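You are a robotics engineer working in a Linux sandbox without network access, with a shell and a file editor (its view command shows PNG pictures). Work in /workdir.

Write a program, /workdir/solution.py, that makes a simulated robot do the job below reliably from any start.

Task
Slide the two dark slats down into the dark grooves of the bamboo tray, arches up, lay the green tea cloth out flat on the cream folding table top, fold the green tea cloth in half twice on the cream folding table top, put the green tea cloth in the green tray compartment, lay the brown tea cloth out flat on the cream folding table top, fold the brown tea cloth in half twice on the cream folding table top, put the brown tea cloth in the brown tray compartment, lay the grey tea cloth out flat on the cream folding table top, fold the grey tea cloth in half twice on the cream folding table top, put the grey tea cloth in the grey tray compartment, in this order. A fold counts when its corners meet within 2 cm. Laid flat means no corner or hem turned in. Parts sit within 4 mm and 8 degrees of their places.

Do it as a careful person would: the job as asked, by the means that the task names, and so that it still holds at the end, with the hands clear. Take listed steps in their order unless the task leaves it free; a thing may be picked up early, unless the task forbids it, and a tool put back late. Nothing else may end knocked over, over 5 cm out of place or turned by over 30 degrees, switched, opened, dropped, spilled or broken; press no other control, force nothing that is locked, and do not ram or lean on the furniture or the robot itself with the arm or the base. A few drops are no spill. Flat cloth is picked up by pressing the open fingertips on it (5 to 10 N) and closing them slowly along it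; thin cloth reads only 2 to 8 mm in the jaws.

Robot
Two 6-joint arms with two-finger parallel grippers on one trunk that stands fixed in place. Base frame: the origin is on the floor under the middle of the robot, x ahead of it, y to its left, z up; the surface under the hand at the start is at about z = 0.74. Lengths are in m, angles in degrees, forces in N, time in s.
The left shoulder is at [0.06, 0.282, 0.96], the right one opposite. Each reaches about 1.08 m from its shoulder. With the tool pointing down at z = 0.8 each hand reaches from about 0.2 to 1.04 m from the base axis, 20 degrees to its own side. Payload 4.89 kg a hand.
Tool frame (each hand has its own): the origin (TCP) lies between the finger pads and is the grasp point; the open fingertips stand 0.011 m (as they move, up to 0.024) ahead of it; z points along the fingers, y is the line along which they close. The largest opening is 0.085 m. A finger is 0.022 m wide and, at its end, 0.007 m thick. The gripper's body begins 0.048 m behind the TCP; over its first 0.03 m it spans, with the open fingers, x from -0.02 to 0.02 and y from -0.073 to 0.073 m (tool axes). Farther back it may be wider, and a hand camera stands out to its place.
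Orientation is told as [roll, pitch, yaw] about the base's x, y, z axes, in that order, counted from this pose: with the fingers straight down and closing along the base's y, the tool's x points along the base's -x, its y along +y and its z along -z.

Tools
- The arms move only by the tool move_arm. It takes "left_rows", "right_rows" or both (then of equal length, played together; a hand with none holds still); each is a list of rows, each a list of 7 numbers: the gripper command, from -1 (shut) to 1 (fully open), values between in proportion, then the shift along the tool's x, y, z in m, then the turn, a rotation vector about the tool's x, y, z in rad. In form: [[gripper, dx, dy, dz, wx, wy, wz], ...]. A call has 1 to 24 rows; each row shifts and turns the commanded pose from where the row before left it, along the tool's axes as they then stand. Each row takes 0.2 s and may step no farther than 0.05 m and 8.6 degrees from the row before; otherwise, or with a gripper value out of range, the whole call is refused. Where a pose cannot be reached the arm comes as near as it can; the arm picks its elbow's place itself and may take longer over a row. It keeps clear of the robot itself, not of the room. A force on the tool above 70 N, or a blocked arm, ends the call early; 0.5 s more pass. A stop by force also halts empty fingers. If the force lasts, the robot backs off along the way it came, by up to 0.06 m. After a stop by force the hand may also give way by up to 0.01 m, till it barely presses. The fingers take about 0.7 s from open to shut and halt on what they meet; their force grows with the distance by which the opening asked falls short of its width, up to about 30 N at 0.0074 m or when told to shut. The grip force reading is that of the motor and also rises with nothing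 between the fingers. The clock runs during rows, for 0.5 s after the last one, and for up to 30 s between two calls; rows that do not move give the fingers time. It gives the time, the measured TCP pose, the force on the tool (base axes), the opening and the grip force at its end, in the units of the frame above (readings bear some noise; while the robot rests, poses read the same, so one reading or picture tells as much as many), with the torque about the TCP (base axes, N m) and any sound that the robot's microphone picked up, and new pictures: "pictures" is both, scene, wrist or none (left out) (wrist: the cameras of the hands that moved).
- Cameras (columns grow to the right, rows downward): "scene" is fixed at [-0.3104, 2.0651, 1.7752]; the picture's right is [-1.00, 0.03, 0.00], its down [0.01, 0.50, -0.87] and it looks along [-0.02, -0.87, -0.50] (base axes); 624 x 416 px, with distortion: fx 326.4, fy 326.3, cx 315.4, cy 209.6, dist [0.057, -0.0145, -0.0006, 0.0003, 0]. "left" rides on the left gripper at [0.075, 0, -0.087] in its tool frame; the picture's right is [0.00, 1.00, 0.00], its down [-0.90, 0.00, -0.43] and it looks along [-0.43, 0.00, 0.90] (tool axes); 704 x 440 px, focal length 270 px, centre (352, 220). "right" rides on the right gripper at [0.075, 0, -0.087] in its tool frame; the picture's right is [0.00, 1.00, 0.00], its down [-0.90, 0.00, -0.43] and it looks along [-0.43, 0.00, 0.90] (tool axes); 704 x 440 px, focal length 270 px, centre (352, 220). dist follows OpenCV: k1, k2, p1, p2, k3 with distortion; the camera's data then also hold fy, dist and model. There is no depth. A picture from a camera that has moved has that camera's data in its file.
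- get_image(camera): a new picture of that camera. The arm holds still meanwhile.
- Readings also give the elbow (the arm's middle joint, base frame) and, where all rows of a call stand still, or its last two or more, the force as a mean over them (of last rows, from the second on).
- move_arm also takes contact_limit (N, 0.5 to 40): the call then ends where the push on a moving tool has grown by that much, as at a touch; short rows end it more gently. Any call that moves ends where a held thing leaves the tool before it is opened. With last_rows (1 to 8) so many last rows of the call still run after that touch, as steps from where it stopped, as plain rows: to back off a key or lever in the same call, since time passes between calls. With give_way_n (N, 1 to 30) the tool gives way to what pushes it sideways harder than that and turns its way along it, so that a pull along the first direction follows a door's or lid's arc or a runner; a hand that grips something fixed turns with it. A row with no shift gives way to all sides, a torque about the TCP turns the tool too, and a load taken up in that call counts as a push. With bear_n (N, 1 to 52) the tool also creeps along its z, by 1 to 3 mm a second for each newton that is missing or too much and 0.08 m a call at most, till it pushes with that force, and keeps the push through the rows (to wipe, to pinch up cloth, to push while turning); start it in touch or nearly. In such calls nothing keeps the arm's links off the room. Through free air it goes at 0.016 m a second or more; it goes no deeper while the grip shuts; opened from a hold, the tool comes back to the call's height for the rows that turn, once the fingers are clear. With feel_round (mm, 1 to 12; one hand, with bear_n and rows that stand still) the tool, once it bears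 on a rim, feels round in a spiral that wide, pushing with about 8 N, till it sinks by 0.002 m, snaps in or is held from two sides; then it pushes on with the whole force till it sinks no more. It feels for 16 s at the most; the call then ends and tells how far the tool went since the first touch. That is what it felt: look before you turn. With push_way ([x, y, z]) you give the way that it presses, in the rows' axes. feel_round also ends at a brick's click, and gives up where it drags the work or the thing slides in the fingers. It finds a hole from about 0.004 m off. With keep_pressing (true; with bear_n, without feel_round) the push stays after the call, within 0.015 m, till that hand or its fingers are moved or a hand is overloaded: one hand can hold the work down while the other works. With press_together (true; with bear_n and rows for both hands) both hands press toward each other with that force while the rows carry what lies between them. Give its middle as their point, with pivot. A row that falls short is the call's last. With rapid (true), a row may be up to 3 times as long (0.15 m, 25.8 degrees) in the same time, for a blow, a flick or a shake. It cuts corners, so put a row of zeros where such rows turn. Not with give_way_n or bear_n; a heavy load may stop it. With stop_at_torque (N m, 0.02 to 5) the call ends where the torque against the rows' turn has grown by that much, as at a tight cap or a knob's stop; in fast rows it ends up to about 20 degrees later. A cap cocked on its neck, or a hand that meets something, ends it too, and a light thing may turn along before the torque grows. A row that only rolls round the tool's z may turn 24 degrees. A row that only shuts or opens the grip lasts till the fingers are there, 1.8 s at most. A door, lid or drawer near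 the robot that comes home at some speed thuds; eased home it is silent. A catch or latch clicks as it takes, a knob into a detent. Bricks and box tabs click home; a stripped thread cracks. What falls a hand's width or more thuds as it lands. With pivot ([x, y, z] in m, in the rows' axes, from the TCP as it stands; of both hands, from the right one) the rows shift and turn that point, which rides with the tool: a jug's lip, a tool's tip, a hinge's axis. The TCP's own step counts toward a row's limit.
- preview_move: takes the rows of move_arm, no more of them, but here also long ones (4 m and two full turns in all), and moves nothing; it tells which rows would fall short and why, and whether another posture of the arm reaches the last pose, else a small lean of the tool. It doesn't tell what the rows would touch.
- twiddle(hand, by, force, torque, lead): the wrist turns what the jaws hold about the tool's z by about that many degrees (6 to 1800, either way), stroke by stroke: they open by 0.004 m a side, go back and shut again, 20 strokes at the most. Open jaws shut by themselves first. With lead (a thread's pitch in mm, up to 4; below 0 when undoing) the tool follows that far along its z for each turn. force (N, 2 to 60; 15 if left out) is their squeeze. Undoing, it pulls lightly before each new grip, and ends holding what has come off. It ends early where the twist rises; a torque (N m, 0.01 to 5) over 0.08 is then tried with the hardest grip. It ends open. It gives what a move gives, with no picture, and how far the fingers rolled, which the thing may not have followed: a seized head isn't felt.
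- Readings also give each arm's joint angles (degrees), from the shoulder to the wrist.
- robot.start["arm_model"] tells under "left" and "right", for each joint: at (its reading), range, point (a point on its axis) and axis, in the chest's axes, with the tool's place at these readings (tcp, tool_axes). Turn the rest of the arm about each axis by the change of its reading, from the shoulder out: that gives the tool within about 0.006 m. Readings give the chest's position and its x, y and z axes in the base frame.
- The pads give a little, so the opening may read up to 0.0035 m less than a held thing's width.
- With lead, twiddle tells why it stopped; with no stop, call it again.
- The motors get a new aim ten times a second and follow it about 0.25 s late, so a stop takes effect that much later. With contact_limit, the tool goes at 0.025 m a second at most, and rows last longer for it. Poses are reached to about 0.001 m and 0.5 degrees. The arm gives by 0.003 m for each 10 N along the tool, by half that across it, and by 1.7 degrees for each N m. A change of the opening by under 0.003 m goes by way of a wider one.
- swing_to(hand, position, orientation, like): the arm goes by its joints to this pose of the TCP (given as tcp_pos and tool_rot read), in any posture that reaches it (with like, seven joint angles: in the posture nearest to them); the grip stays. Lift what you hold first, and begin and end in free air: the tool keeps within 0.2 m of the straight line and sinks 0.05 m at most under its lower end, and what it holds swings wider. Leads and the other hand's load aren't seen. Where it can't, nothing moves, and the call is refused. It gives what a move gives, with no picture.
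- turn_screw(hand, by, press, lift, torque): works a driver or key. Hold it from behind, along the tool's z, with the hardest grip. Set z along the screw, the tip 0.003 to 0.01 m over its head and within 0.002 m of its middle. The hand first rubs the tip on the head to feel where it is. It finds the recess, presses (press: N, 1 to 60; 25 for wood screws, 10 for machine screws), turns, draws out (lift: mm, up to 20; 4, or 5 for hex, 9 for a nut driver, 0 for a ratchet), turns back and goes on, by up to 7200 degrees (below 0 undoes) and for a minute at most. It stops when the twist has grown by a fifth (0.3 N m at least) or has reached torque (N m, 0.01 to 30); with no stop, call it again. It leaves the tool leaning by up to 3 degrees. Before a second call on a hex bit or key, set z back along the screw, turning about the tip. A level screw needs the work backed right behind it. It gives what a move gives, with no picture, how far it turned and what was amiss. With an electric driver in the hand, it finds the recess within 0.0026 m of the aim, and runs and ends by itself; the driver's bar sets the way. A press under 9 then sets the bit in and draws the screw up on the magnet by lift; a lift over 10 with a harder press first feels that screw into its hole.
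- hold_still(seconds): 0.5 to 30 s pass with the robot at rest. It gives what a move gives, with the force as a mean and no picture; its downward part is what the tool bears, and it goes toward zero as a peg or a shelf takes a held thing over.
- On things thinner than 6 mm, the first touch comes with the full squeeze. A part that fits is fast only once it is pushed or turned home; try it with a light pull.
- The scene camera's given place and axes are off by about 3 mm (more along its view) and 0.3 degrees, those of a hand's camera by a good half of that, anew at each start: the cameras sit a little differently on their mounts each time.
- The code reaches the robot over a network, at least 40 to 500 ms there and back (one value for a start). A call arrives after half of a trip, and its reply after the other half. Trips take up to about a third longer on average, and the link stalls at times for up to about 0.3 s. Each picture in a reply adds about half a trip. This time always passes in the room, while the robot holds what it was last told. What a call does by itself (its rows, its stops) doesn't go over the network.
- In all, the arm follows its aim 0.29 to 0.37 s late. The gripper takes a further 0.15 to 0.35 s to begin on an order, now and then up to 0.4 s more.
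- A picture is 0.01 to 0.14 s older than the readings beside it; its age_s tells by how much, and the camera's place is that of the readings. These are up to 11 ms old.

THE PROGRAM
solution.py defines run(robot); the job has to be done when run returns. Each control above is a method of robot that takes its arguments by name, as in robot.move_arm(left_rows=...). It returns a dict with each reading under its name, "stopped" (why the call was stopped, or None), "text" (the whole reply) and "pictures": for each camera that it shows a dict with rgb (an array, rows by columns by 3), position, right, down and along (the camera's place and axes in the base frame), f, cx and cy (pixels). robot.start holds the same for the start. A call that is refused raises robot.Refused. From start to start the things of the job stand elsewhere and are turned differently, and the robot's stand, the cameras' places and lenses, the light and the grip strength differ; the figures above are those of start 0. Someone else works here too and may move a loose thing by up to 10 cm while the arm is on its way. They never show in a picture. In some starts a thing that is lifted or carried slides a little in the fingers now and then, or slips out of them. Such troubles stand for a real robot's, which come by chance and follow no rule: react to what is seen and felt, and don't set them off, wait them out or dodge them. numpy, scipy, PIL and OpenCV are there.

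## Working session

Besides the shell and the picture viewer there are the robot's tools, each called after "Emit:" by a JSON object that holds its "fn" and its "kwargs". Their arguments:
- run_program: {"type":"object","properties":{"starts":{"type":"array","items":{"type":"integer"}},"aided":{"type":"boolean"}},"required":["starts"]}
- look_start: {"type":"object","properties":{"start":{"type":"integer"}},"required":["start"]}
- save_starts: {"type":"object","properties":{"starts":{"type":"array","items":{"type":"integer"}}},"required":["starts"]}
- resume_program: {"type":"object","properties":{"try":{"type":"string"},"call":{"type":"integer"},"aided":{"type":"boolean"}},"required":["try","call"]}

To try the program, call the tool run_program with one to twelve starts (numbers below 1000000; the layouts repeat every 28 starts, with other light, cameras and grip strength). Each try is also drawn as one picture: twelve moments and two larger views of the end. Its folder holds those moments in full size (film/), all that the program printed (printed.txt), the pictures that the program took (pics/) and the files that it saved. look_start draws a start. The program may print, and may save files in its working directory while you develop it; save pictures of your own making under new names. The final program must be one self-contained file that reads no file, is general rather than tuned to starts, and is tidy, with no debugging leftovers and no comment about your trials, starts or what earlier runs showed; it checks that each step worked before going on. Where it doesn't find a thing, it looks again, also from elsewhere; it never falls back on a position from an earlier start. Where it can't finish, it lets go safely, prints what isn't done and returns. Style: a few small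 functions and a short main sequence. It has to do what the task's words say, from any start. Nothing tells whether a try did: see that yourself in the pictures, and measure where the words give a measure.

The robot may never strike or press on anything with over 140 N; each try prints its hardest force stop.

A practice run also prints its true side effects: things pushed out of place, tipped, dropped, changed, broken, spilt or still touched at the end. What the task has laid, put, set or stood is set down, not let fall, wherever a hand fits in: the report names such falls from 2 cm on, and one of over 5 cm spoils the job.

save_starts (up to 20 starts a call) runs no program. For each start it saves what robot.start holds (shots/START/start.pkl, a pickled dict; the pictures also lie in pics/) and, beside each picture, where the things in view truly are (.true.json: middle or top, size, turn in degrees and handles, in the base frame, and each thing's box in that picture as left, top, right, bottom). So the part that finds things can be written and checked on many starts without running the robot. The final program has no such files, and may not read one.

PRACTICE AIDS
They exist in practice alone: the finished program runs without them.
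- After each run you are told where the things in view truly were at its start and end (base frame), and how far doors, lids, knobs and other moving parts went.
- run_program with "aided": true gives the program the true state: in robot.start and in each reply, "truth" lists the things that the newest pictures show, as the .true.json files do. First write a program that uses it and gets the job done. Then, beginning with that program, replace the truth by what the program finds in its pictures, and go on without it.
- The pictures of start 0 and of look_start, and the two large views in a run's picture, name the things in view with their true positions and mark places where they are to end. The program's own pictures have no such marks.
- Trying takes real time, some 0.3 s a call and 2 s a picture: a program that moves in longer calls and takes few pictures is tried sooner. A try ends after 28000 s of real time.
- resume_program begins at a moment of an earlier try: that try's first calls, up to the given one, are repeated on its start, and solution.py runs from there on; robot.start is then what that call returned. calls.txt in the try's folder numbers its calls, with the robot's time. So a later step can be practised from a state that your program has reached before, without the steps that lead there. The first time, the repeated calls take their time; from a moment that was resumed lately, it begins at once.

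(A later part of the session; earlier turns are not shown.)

View /workdir/v/a.jpg

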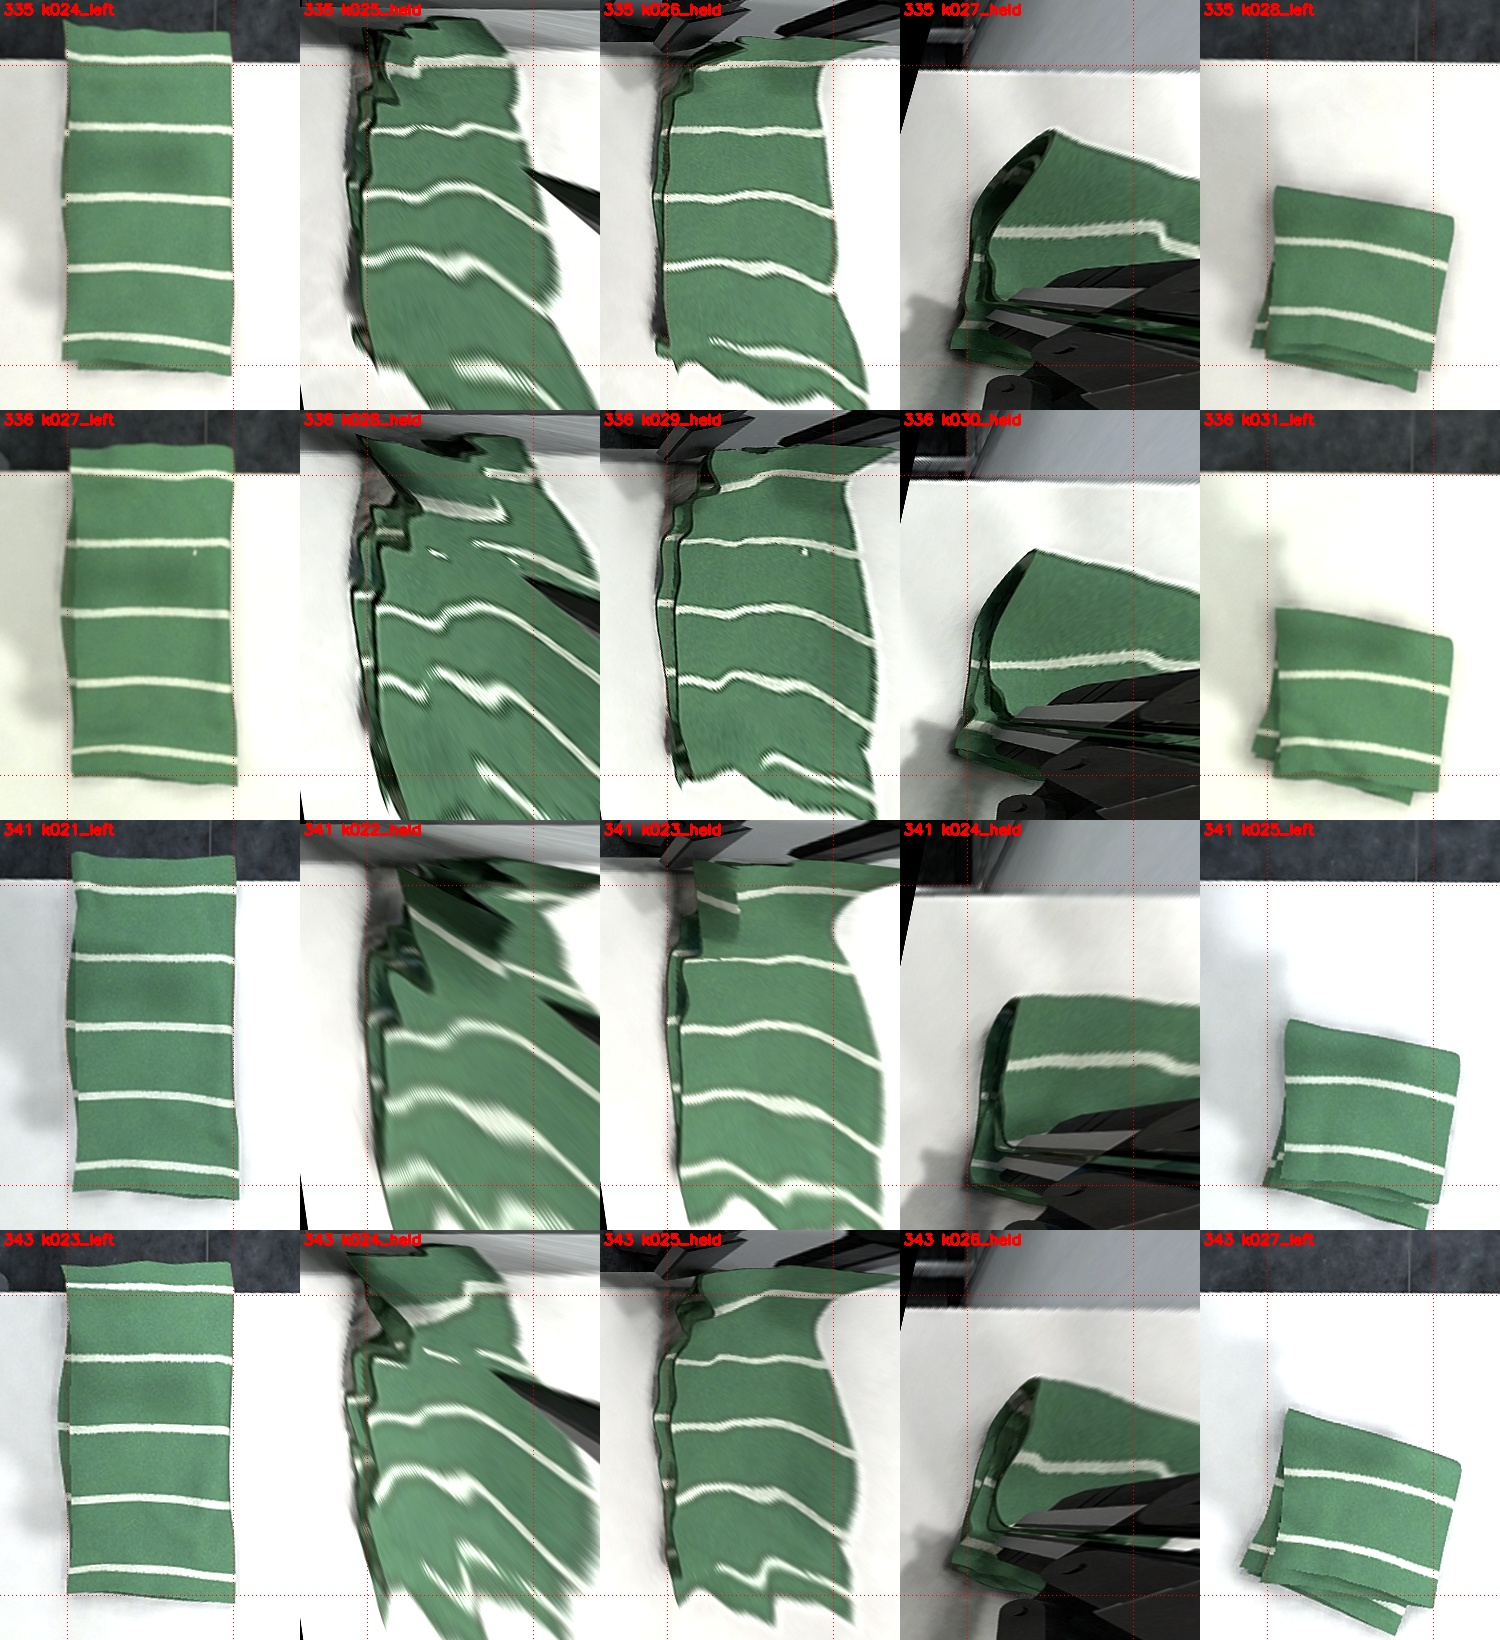

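```bash
cd /workdir; ls dev; wc -l dev/p*.py; cat dev/p6_main.py; cat dev/e26.py; cat dev/e27.py; cat build.sh
```

```text
dbg.py
e1.py
e10.py
e11.py
e12.py
e13.py
e14.py
e15.py
e16.py
e17.py
e18.py
e19.py
e2.py
e20.py
e21.py
e22.py
e23.py
e24.py
e25.py
e26.py
e27.py
e3.py
e4.py
e5.py
e6.py
e7.py
e8.py
e9.py
lib0.py
old_p4.py
p0_motion.py
p1_view.py
p1b_survey.py
p1c_slats.py
p2_scene.py
p3_clothsee.py
p4_cloth.py
p5_fold.py
p6_main.py
  230 dev/p0_motion.py
  154 dev/p1_view.py
   94 dev/p1b_survey.py
  197 dev/p1c_slats.py
  131 dev/p2_scene.py
   85 dev/p3_clothsee.py
  460 dev/p4_cloth.py
  266 dev/p5_fold.py
   89 dev/p6_main.py
 1706 total


# ---------------------------------------------------------------- the job

class Scene:
    """What has been found so far."""

    def __init__(self):
        self.basket = self.home = None
        self.rough = []


def store(arms, scene, square):
    """Puts the folded cloth in its compartment and checks how it lies there."""
    arms.travel({'left': scene.park['left']})
    with suppress(Trouble):
        sight_tray(arms, scene, scene.places[scene.colour])
    empty = look_in_tray(arms, scene)
    log(empty.name, 'empty')  #dbg
    put_in_tray(arms, scene, square)
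    plan = look_in_tray(arms, scene)
    smooth = lies_smooth(scene, plan)
    square = measured(arms, scene, cloth_on_patch(plan, empty, compartment(scene), scene.colour), scene.tray.angle)
    if not smooth:
        approved(arms, scene, square, SIDE)


def put_away(arms, scene, colour):
    """Lays that cloth out, folds it twice and puts it in its compartment; what comes out untidy is done again."""
    scene.colour, scene.is_new, laid = colour, True, None
    for _ in range(20):
        cloth = flatten(arms, scene, fetch(arms, scene) if laid is None else laid)
        laid = None
        log('FLAT', arms.reply['time_s']); variant()  #dbg
        try:
            if cloth:
                store(arms, scene, fold_second(arms, scene, fold_first(arms, scene, cloth)))
                log('PLACED', arms.reply['time_s'])  #dbg
                scene.rough += [] if scene.is_neat else [colour]
                return
        except Untidy as untidy:
            laid = open_out(arms, scene, untidy.cloth) if untidy.cloth else put_down(arms, scene)
    raise Trouble(f'the {colour} cloth does not come out neatly folded')


def survey_table(arms, scene):
    """Finds the table and the basket, and draws the basket up beside the tray."""
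    find_table(arms, scene)
    plan_work(scene)
    find_basket(arms, scene, scene.tray.place(0.25, 0.04))
    scene.home = scene.basket
    slide_basket(arms, scene, scene.near, 1, 0.1)


def put_basket_back(arms, scene):
    if dist(scene.basket.centre, scene.aside.centre) < 0.15:
        slide_basket(arms, scene, scene.near, -1, 0.13)
    slide_basket(arms, scene, scene.home, 1, 0.1)


def clear_hands(arms, scene):
    """Sets down what is still held and takes the open hands up, clear of everything."""
    if scene.home:
        put_down(arms, scene)
    for hand in holding(arms, SHOULDER):
        if not arms.gap[hand]:
            arms.move({hand: [pose(arms.aim[hand], 0, arms.aim[hand][3])]}, step=0.005, contact_limit=3)
            let_go(arms, [hand], SLAT_GAP)
    arms.travel({hand: raised(p, 0.02) for hand, p in arms.aim.items()}, clear=0.2)
    arms.grip(SHOULDER, OPEN)


def run(robot):
    arms, scene = Arms(robot), Scene()
    steps = [('finding the tray', find_tray), ('seating the slats', seat_slats), ('clearing the table', survey_table),
             *((f'putting the {colour} cloth away', partial(put_away, colour=colour)) for colour in COLOURS),
             ('putting the basket back', put_basket_back)]
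    try:
        while steps:
            steps[0][1](arms, scene)
            steps.pop(0)
    except (Trouble, robot.Refused) as trouble:
        print(f'Stopped: {trouble}. Not done:', ', '.join(name for name, _ in steps))
    for colour in scene.rough:
        print(f'Not done: the {colour} cloth is in its compartment, but was not laid flat and folded within 2 cm.')
    if not steps and not scene.rough:
        print('The slats are seated and the three cloths lie folded in the tray.')
    with suppress(Trouble, robot.Refused):
        clear_hands(arms, scene)

_run = run
def variant(): pass
PICS = [0]
def held(arms, scene, tag, goals, **more):
    PICS[0] += 1
    if PICS[0] > 8 and tag in ('before', 'under'): return
    log('HELD', tag, [round(arms.width(h) * 1000, 1) for h in goals], keep('held', pic=arms.picture('right'), aim={h: arms.where(h) for h in SHOULDER}, colour=scene.colour,
        table=vars(scene.table), patch=vars(compartment(scene)), **more))
_plan = plan_work
_find = find_table
def find_table(arms, scene):
    _find(arms, scene); plan_work(scene); edge = scene.edge
    line = Box(edge.place(-0.006, 0), edge.angle + 180, edge.size)
    goals = {'right': pose(line.place(0.003, 0.047), 0.003, edge.angle + 90, 24 * edge.axes[1]), 'left': pose(line.place(0, -0.049), 0, edge.angle - 90, -edge.axes[1])}
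    w = stepped(goals, edge, edge, [(-0.02, 0.07, 52), (-0.02, -0.011, 52)])
    arms.travel(scene.park)
    if not (arms.travel({h: p[0] for h, p in w.items()}, dict.fromkeys(goals, 0.066), clear=0.13) and arms.move(w, step=0.03)): raise Trouble('dry')
    arms.travel(scene.park, clear=0.13)
def store(arms, scene, square):
    arms.travel({'left': scene.park['left']})
    empty = look_in_tray(arms, scene); log(empty.name, 'empty')
    edge, patch = scene.edge, compartment(scene)
    for k, v in enumerate(('FFH', 'FHF', 'HHF', 'FFF')[START() % 4]):
        log('VAR', v)
        arms.travel({'right': scene.park['right']})
        line = Box(edge.place(-0.006, -0.095), edge.angle, edge.size)
        goals = {'right': pose(line.centre, 0, edge.angle + 90)}
        box = Box(square.box.centre, square.box.angle + 180 * (v == 'H'), square.box.size)
        if abs(wrap(box.angle - edge.angle)) > 90:
            approach(arms, {'left': pose(box.centre, -0.003, edge.angle + 90 + wrap(box.angle - edge.angle, 90))}, 0.06)
            press(arms, 0.06, {'left': np.zeros((8, 2))}, 4)
            a = arms.aim['left']; b = np.r_[edge.place(0.105, -0.05), a[2:]]; c = np.r_[b[:3], edge.angle - 90, 0, 0]
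            arms.play({'left': [*np.linspace(a, b, 5)[1:], *np.linspace(b, c, 27)[1:]]}, bear_n=4)
            box = Box(c, edge.angle, box.size)
        slide_to_edge(arms, scene, box, -0.095)
        if k == 0: log(look_at_cloth(arms, scene, edge.place(0.04, -0.095), 0.28).plan.name, 'atedge')
        arms.travel({'left': scene.park['left']})
        clamp(arms, scene, goals)
        carry(arms, stepped(goals, line, line, ((0.008, 0.025, 45), (0.022, 0.05, 27), (0.045, 0.1, 5))), step=0.03)
        hang_and_lay(arms, goals, line, patch, TRAY_SLOPE)
        if k == 2 or LATE(31):
            break
        held(arms, scene, 'tray' + v, goals)
        carry(arms, stepped(goals, line, patch, ((-0.015, 0.05, 20), (0.02, 0.15, 0))), step=0.04)
        back = Box(edge.place(0.06, -0.06), edge.angle, edge.size)
        hang_and_lay(arms, {'right': carried(goals['right'], line, patch)}, patch, back, ((0.15, 0.15, 0), (0.15, 0.11, 0), (0.1, 0.08, 10), (0.05, 0.045, 22), (0.01, 0.02, 28), (0, 0.011, 28)))
        let_go(arms, goals, 0.016)
        arms.move({'right': [shifted(arms.aim['right'], -0.02 * back.axes[0], 0.025)]}, step=0.01)
        square = look_at_square(arms, scene, back.place(0.04, 0), edge.angle + 180 * (v == 'H'))
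    let_go(arms, goals, 0.016)
    arms.move({'right': [shifted(arms.aim['right'], -0.02 * patch.axes[0], 0.025)]}, step=0.01)
    plan = look_in_tray(arms, scene)
    lies_smooth(scene, plan)
    measured(arms, scene, cloth_on_patch(plan, empty, patch, scene.colour), scene.tray.angle + 180 * (v == 'H'))
def approved(arms, scene, cloth, apart):
    log(cloth.plan.name, 'SPREAD', round(cloth.box.angle), round(cloth.box.size[0], 2), round(apart * 1000))
    return cloth
_flat = is_flat
def is_flat(cloth, angle, slack): return _flat(cloth, angle, 1.2)
def run(robot):
    global check_time, variant, put_away, LATE, put_down
    log(time.ctime()); t0 = time.time(); LATE = late = lambda m: time.time() - t0 > m * 60
    def check_time(arms):
        if late(21): raise Trouble('cap')
    away = put_away
    def variant():
        if late(24): raise Trouble('cap')
    def put_away(arms, scene, colour):
        if late(14): raise Trouble('cap')
        away(arms, scene, colour)
    _run(robot)
    log(time.ctime())
TWIST=8
#!/bin/bash
# build.sh tail.py : debug build
cat dev/p[0-9]*.py dev/dbg.py "$@" > solution.py && python3 -m py_compile solution.py
```

```bash
cd /workdir; cat dev/p5_fold.py
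```

```text
# ---------------------------------------------------------------- folding

# The fingertips' way down with a hanging fold: distance from its end, height and lean.
FIRST_SLOPE = ((0.205, 0.135, 0), (0.14, 0.095, 10), (0.09, 0.06, 25), (0.05, 0.028, 43), (0.02, 0.011, 43), (0, 0.008, 43))
TRAY_SLOPE = ((0.135, 0.145, 0), (0.125, 0.12, 0), (0.08, 0.096, 7), (0.028, 0.063, 18), (-0.01, 0.038, 28), (-0.032, 0.025, 28),
              (-0.031, 0.018, 28))
# Their way with the strip's end from the table's edge till it is nearly over the other end: share of the way, height and lean.
ARC = ((0.05, 0.025, -45), (0.14, 0.045, -27), (0.32, 0.07, -7), (0.63, 0.085, 12), (1, 0.052, 30))
MEET = 0.0205                       # the corners of a fold lie nearer to each other than this


class Untidy(Exception):
    """The cloth has to be laid out anew; cloth is what was seen of it, if it still lies folded."""

    def __init__(self, cloth=None):
        self.cloth = cloth


def filled_box(cloth, angle, size):
    """The box round the folded cloth, which has to be of about that size and well filled."""
    box = cloth.outline is not None and box_round(cloth.outline, angle)
    if box: log('rect?', (box.size * 1000).round(), round(box.angle), cloth.area / box.size.prod())  #dbg
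    if not box or np.any(np.abs(box.size - size) > 0.035) or cloth.area < 0.75 * box.size.prod():
        raise Untidy()
    return box


def free_corners(square, angle):
    """The places of the folded cloth's own corners that show, and the place that a covered one must then have."""
    across = np.degrees(np.angle(grain(square.stripes * (square.depth > 0.012)))) / 2
    frame = Box(square.outline.mean(0), angle + wrap(across - angle, 180), (0, 0))
    points, run = frame.local(square.outline), np.arange(-0.05, 0.07, 0.001)
    shown = points[[np.argmax(points @ heading(turn)) for turn in range(-72, -17, 9)]]
    band = shown[:, 1].mean() + np.arange(0.012, 0.03, 0.001)
    light = ndimage.uniform_filter1d(square.plan.at(square.stripes, frame.place(run[:, None], band)).mean(1), 5)
    stripe = run[49:][np.argmax(light[49:] * ndimage.maximum_filter1d(light, 13)[:-49])]
    spine = points[np.abs(points[:, 0] - stripe) < 0.012, 1].max(initial=0)
    fold = points[np.abs(points[:, 1] - band.mean()) < 0.01, 0].min(initial=0)
    covered = min(stripe + 0.02, 2 * fold + SIDE + 0.01 - shown[:, 0].max()), spine - SIDE / 2 - 0.002
    return frame.place(*np.vstack([shown, covered]).T)


def carried(p, old, new):
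    """The pose that is to the new box as p is to the old one."""
    return np.r_[new.place(*old.local(p[:2])), p[2], p[3] + wrap(new.angle - old.angle), old.axes @ p[4:] @ new.axes]


def stepped(goals, old, new, steps):
    """Each hand's poses at these (distance, height, lean) along the new box, from its place in it."""
    return {hand: [leaning(shifted(carried(p, old, new), along * new.axes[0], height), lean * new.axes[0])
                   for along, height, lean in steps] for hand, p in goals.items()}


def swung(goals, old, new, steps):
    """Each hand's poses at these (share, height, lean) of the way from its place in the old box to that in the new one."""
    ways = {hand: [] for hand in goals}
    for share, height, lean in steps:
        frame = Box(old.centre + share * (new.centre - old.centre), old.angle + share * wrap(new.angle - old.angle), old.size)
        for hand, way in stepped(goals, old, frame, [(0, height, lean)]).items():
            ways[hand] += way
    return ways


def hang_and_lay(arms, goals, line, new, slope):
    """Lifts the gripped fold line till the cloth hangs, and takes it down the slope that ends at the new box."""
    along, height, _ = slope[0]
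    top = Box(new.place(along, 0), new.angle, new.size)
    carry(arms, swung(goals, line, top, [(share, height, 0) for share in np.linspace(0, 1, 7)]), step=0.035, rest=3)
    carry(arms, stepped(goals, line, new, slope[1:]), step=0.03)


def carry(arms, ways, **options):
    """Takes the hands that hold the folded cloth along these ways."""
    if not arms.move(ways, **options) or len(holding(arms, ways)) < len(ways):
        raise Untidy()


def release_fold(arms, hands, way):
    """Opens the fingers, which lean that way, while the lower ones stay where they are, and draws them off the cloth."""
    arms.play({hand: [shifted(arms.aim[hand], 0.005 * k * way, 0.005 * k) for k in (0.3, 0.7, 1, 1, 1)] for hand in hands},
              dict.fromkeys(hands, 0.014))
    arms.move({hand: [shifted(arms.aim[hand], -back * way, up) for back, up in ((0.03, 0.002), (0.04, 0.022))] for hand in hands},
              step=0.01)


def fold_first(arms, scene, cloth):
    """Doubles the flat cloth across its stripes, between the middles of two hems; gives the strip."""
    across = np.degrees(np.angle(grain(cloth.stripes * (cloth.depth > 0.008)))) / 2
    corners = cloth.corners(scene.spot.angle + 90 * (abs(wrap(across - scene.spot.angle, 180)) > 45))[1]
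    hems = {'right': cloth.arc(corners[0], corners[3]), 'left': cloth.arc(corners[1], corners[2])}
    middles = {hand: hem[np.argmin(np.abs(np.linalg.norm(hem - hem[0], axis=1) - np.linalg.norm(hem - hem[-1], axis=1)))]
               for hand, hem in hems.items()}
    along = unit(middles['left'] - middles['right'])
    line = Box((middles['left'] + middles['right']) / 2, bearing(along) - 90, (SIDE, SIDE))
    new = Box(scene.spot.place(-0.01, 0.105), scene.spot.angle - 90, line.size)
    goals = edge_poses(scene, {'right': middles['right'] + 0.014 * along, 'left': middles['left'] - 0.014 * along})
    if goals: draw(cloth.plan.name, cloth, list(goals.values()))  #dbg
    if not goals:
        lift_by_one(arms, scene, cloth, cloth.sharp_points())
    if not goals or len(pinch(arms, goals)) < 2:
        raise Untidy()
    hang_and_lay(arms, goals, line, new, FIRST_SLOPE)
    release_fold(arms, goals, new.axes[0])
    return look_at_strip(arms, scene)


def slide_to_edge(arms, scene, box, goal):
    """Turns and slides the folded cloth under two fingertips till its box starts at that place beyond the table's edge."""
    approach(arms, {'left': pose(box.place(max(0, 0.082 - box.size[0] / 2), 0), -0.003, box.angle - 90)}, 0.065)
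    press(arms, 0.065, {'left': np.zeros((8, 2))}, 4)
    start, angle = arms.aim['left'], scene.edge.angle
    end = carried(start, box, Box(goal + box.size[0] / 2 * heading(angle), angle, box.size))
    end[3] = angle - 90
    turned = np.r_[start[:3], end[3:]]
    arms.play({'left': [*np.linspace(start, turned, 2 + int(abs(end[3] - start[3]) / 7.5))[1:],
                        *np.linspace(turned, end, 4 + int(dist(start, end) / 0.025))[1:]]}, bear_n=4)


def clamp(arms, scene, goals):
    """Grips what overhangs the table's edge: the lower fingers come up under it, and the upper ones close on it."""
    poses = lambda *steps: stepped(goals, scene.edge, scene.edge, [(along, height, 50) for along, height in steps])
    arms.travel({hand: way[0] for hand, way in poses((-0.013, 0.07)).items()}, dict.fromkeys(goals, 0.066), clear=0.07)
    if arms.move(poses((-0.013, -0.011), (0.025, -0.011), (0.025, 0.021)), step=0.015):
        shut = np.r_[np.linspace(0, 1, 7)[1:], 1, 1, 1]
        arms.play(poses(*((0.025 * (1 - k), 0.021 - 0.017 * k) for k in np.r_[0, 0, shut[:-2]])), dict.fromkeys(goals, 0.066 * (1 - shut)))
    log('clamp', {h: round(arms.width(h) * 1000, 1) for h in goals})  #dbg
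    if any(arms.gap[hand] or arms.width(hand) < HOLDING for hand in goals):
        arms.move(poses((0, 0.035), (0.05, 0.035)), step=0.02)
        let_go(arms, goals)
        raise Untidy()


def corner_below(arms, scene, hand, xy, outward):
    """Where that hand's camera now shows the corner that lay at xy and pointed that way."""
    pic = arms.picture(hand)
    plan = Plan(pic, np.zeros(pic['rgb'].shape[:2], np.uint8), xy, 0.06, 0.003)
    points = plan.xy[blob(plan.dyed(scene.colour) & (np.linalg.norm(plan.xy - xy, axis=2) < 0.055), 4, 1)]
    found = points[np.argmax(points @ heading(outward))] if len(points) > 300 else xy
    log('BELOW', hand, keep('below', pic=pic, xy=xy, found=found, colour=scene.colour), scene.edge.axes @ (found - xy) * 1000)  #dbg
    return found if dist(found, xy) < 0.045 else xy


def fold_second(arms, scene, strip):
    """Takes the strip's end by both corners at the table's edge and lays it on the other end; gives the square."""
    edge = scene.edge
    slide_to_edge(arms, scene, strip.box, edge.place(-0.028, 0))
    strip = look_at_cloth(arms, scene, edge.place(0.13, 0), 0.3)
    filled_box(strip, edge.angle, (SIDE - 0.028, SIDE / 2))
    left, far_left, far_right, right = (tip.xy for tip in strip.corners(edge.angle)[1])
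    line = Box(edge.place(-0.006, edge.local((left + right) / 2)[1]), edge.angle + 180, edge.size)
    depth, slant = SIDE + 0.004 - dist(line.centre, (far_left + far_right) / 2), wrap(bearing(far_left - far_right) - edge.angle - 90)
    goals = {'right': pose(line.place(0.003, 0.047), 0.003, edge.angle + 90, 24 * edge.axes[1]),
             'left': pose(line.place(0, -0.049), 0, edge.angle - 90, -edge.axes[1])}
    log('corners', depth * 1000, slant)  #dbg
    clamp(arms, scene, goals)
    carry(arms, swung(goals, line, Box(line.place(-0.158, 0), line.angle + TWIST, line.size), ARC), step=0.025, rest=1)
    far_left, far_right = (corner_below(arms, scene, hand, xy, edge.angle + turn)
                           for hand, xy, turn in (('left', far_left, 45), ('right', far_right, -45)))
    turn = np.clip(wrap(bearing(far_left - far_right) - edge.angle - 90) + slant, -15, 15)
    new = Box((far_left + far_right) / 2 + depth * heading(line.angle + turn - 2 * slant), line.angle + turn, line.size)
    carry(arms, stepped(goals, line, new, ((0.014, 0.03, 40), (0, 0.013, 40))), step=0.015)
    release_fold(arms, goals, new.axes[0])
    return look_at_square(arms, scene, new.place(0.04, 0), new.angle - 180)


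def look_at_strip(arms, scene):
    """Gives the strip if its corners meet, with its ends drawn apart first if a ridge shortens it."""
    for is_last in (False, True):
        strip = look_at_cloth(arms, scene, scene.spot.place(-0.01, 0.04), 0.36)
        box = strip.box = filled_box(strip, scene.spot.angle, (SIDE, SIDE / 2))
        strip.corner = strip.corners(box.angle)[1][3].xy + 0.01 * box.axes[1]
        short, reach = SIDE + 0.008 - box.size[0], box.size[0] / 2 - 0.025
        goals = edge_poses(scene, {'right': box.place(-reach, -0.015), 'left': box.place(reach, -0.015)})
        if is_last or short < 0.006 or not goals:
            return approved(arms, scene, strip, 2 * max(box.size - (SIDE + 0.005, SIDE / 2 + 0.005)))
        log('stretch', short)  #dbg
        rub(arms, goals, {'right': -(short / 2 + 0.003) * box.axes[0], 'left': (short / 2 + 0.003) * box.axes[0]})


def approved(arms, scene, cloth, apart):
    """Gives the folded cloth back if its corners, that far apart, meet, or if there is no time left to do it over."""
    log(cloth.plan.name, 'SPREAD', round(cloth.box.angle), round(cloth.box.size[0], 2), round(apart * 1000))  #dbg
    scene.is_neat = scene.is_neat and apart <= MEET
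    if apart > MEET and spare_time(arms, scene) > 0:
        raise Untidy(cloth)
    return cloth


def measured(arms, scene, square, angle):
    """Gives the square if its corners meet, with its box, whose first side runs from the last fold to the hems."""
    square.box = filled_box(square, angle, (SIDE / 2, SIDE / 2))
    corners = free_corners(square, angle)
    square.corner = corners[-1]
    return approved(arms, scene, square, np.linalg.norm(corners[:, None] - corners, axis=2).max())


def look_at_square(arms, scene, xy, angle):
    return measured(arms, scene, look_at_cloth(arms, scene, xy, 0.28), angle)


def open_out(arms, scene, cloth):
    """Lifts the folded cloth by its uppermost corner and draws it out on the table again; gives what drag gives."""
    box, is_in_tray = cloth.box, scene.tray.holds(cloth.box.centre)
    xy, inward = cloth.corner - np.sign(box.local(cloth.corner)) * (0.027, 0.016) @ box.axes, bearing(box.centre - cloth.corner)
    if is_in_tray:
        box = compartment(scene)
        xy = box.place(*np.clip(box.local(xy), -0.05, 0.05))
    arms.travel({'left': scene.park['left']})
    goal = pose(xy, 0.004 + FLOOR * is_in_tray, wrap(box.angle - 90, 180))
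    draw(cloth.plan.name, cloth, [goal]); log('OPENOUT')  #dbg
    if pinch_top(arms, 'right', goal, inward, 0.029, 4.5):
        return drag(arms, 'right', hang(arms, scene, 'right', inward))
    return None if is_in_tray else []


def put_in_tray(arms, scene, square):
    """Takes the square by its four hems at the table's edge and draws it over the tray's rim into its compartment."""
    edge, box, patch = scene.edge, square.box, compartment(scene)
    line = Box(edge.place(-0.006, edge.local(scene.spot.centre)[1] - 0.088), edge.angle, edge.size)
    goals = {'right': pose(line.centre, 0, edge.angle + 90)}
    arms.travel({'right': scene.park['right']})
    slide_to_edge(arms, scene, Box(box.centre, box.angle + 180, box.size), line.place(-0.027, 0))
    arms.travel({'left': scene.park['left']})
    clamp(arms, scene, goals)
    carry(arms, stepped(goals, line, line, ((0.008, 0.025, 45), (0.022, 0.05, 27), (0.045, 0.1, 5))), step=0.03)
    hang_and_lay(arms, goals, line, patch, TRAY_SLOPE)
    let_go(arms, goals, 0.016)
    arms.move({'right': [shifted(arms.aim['right'], -0.022 * patch.axes[0], 0.025)]}, step=0.01)


def stripes(plan):
    ridges = cv2.morphologyEx(-plan.dark, cv2.MORPH_TOPHAT, disc(5))
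    return opened(plan.seen & (ridges > 0.3) & ~plan.tint('bamboo'), 1)


def cloth_on_patch(plan, empty, patch, colour):
    """The folded cloth on the patch of its own colour, where only a step into its shadow shows its edge."""
    outward = (plan.xy - patch.centre) / np.linalg.norm(plan.xy - patch.centre, axis=2, keepdims=True).clip(1e-3)
    now, before = ((np.dstack(np.gradient(cv2.GaussianBlur(dark, (0, 0), 0.8))[::-1]) * outward).sum(2)
                   for dark in (plan.dark, empty.at(empty.dark, plan.xy)))
    steps = (now - before > 0.018 + 0.25 * ndimage.maximum_filter(np.abs(before), 7)) & patch.holds(plan.xy, 0.002)
    bamboo = (empty.at(empty.tint('bamboo') * 1., plan.xy) > 0.99) & patch.holds(plan.xy, (0.02, 0.008))
    edges = steps | bamboo & opened(np.linalg.norm(plan.hue - TINTS[colour], axis=2) < 0.13, 1)
    return Cloth(plan, ~grown(~hull(np.any([np.zeros_like(edges), *patches(plan, edges, 25e-6, 0)], 0)), 1))


def compartment(scene):
    return Box(scene.tray.place(0, scene.places[scene.colour]), scene.tray.angle, PAD)


def look_in_tray(arms, scene):
    return look(arms, 'right', compartment(scene).centre, OVERHEAD, scene.tray.angle, 0.2, FLOOR)


def lies_smooth(scene, plan):
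    """Whether the cloth lies in its compartment, off the rims, with both its upper stripes straight and whole."""
    patch = compartment(scene)
    lines = grown(stripes(plan) & patch.holds(plan.xy, (0.0125, 0.0075)), 3) * 1.
    across, along = np.mgrid[-0.075:0.075:0.001, -0.075:0.075:0.001]
    lengths = np.array([plan.at(lines, patch.place(across + slant * along, along)).sum(1) for slant in np.linspace(-0.3, 0.3, 21)])
    length = np.minimum(lengths[:, :-52], ndimage.maximum_filter(lengths, (7, 17))[:, 52:]).max()
    spilt = plan.at(plan.tint(scene.colour) * 1., patch.place(np.array([[-0.092], [0.092]]), along[0])).sum()
    log(plan.name, 'intray', length, spilt)  #dbg
    return length > 116 and spilt < 15
```

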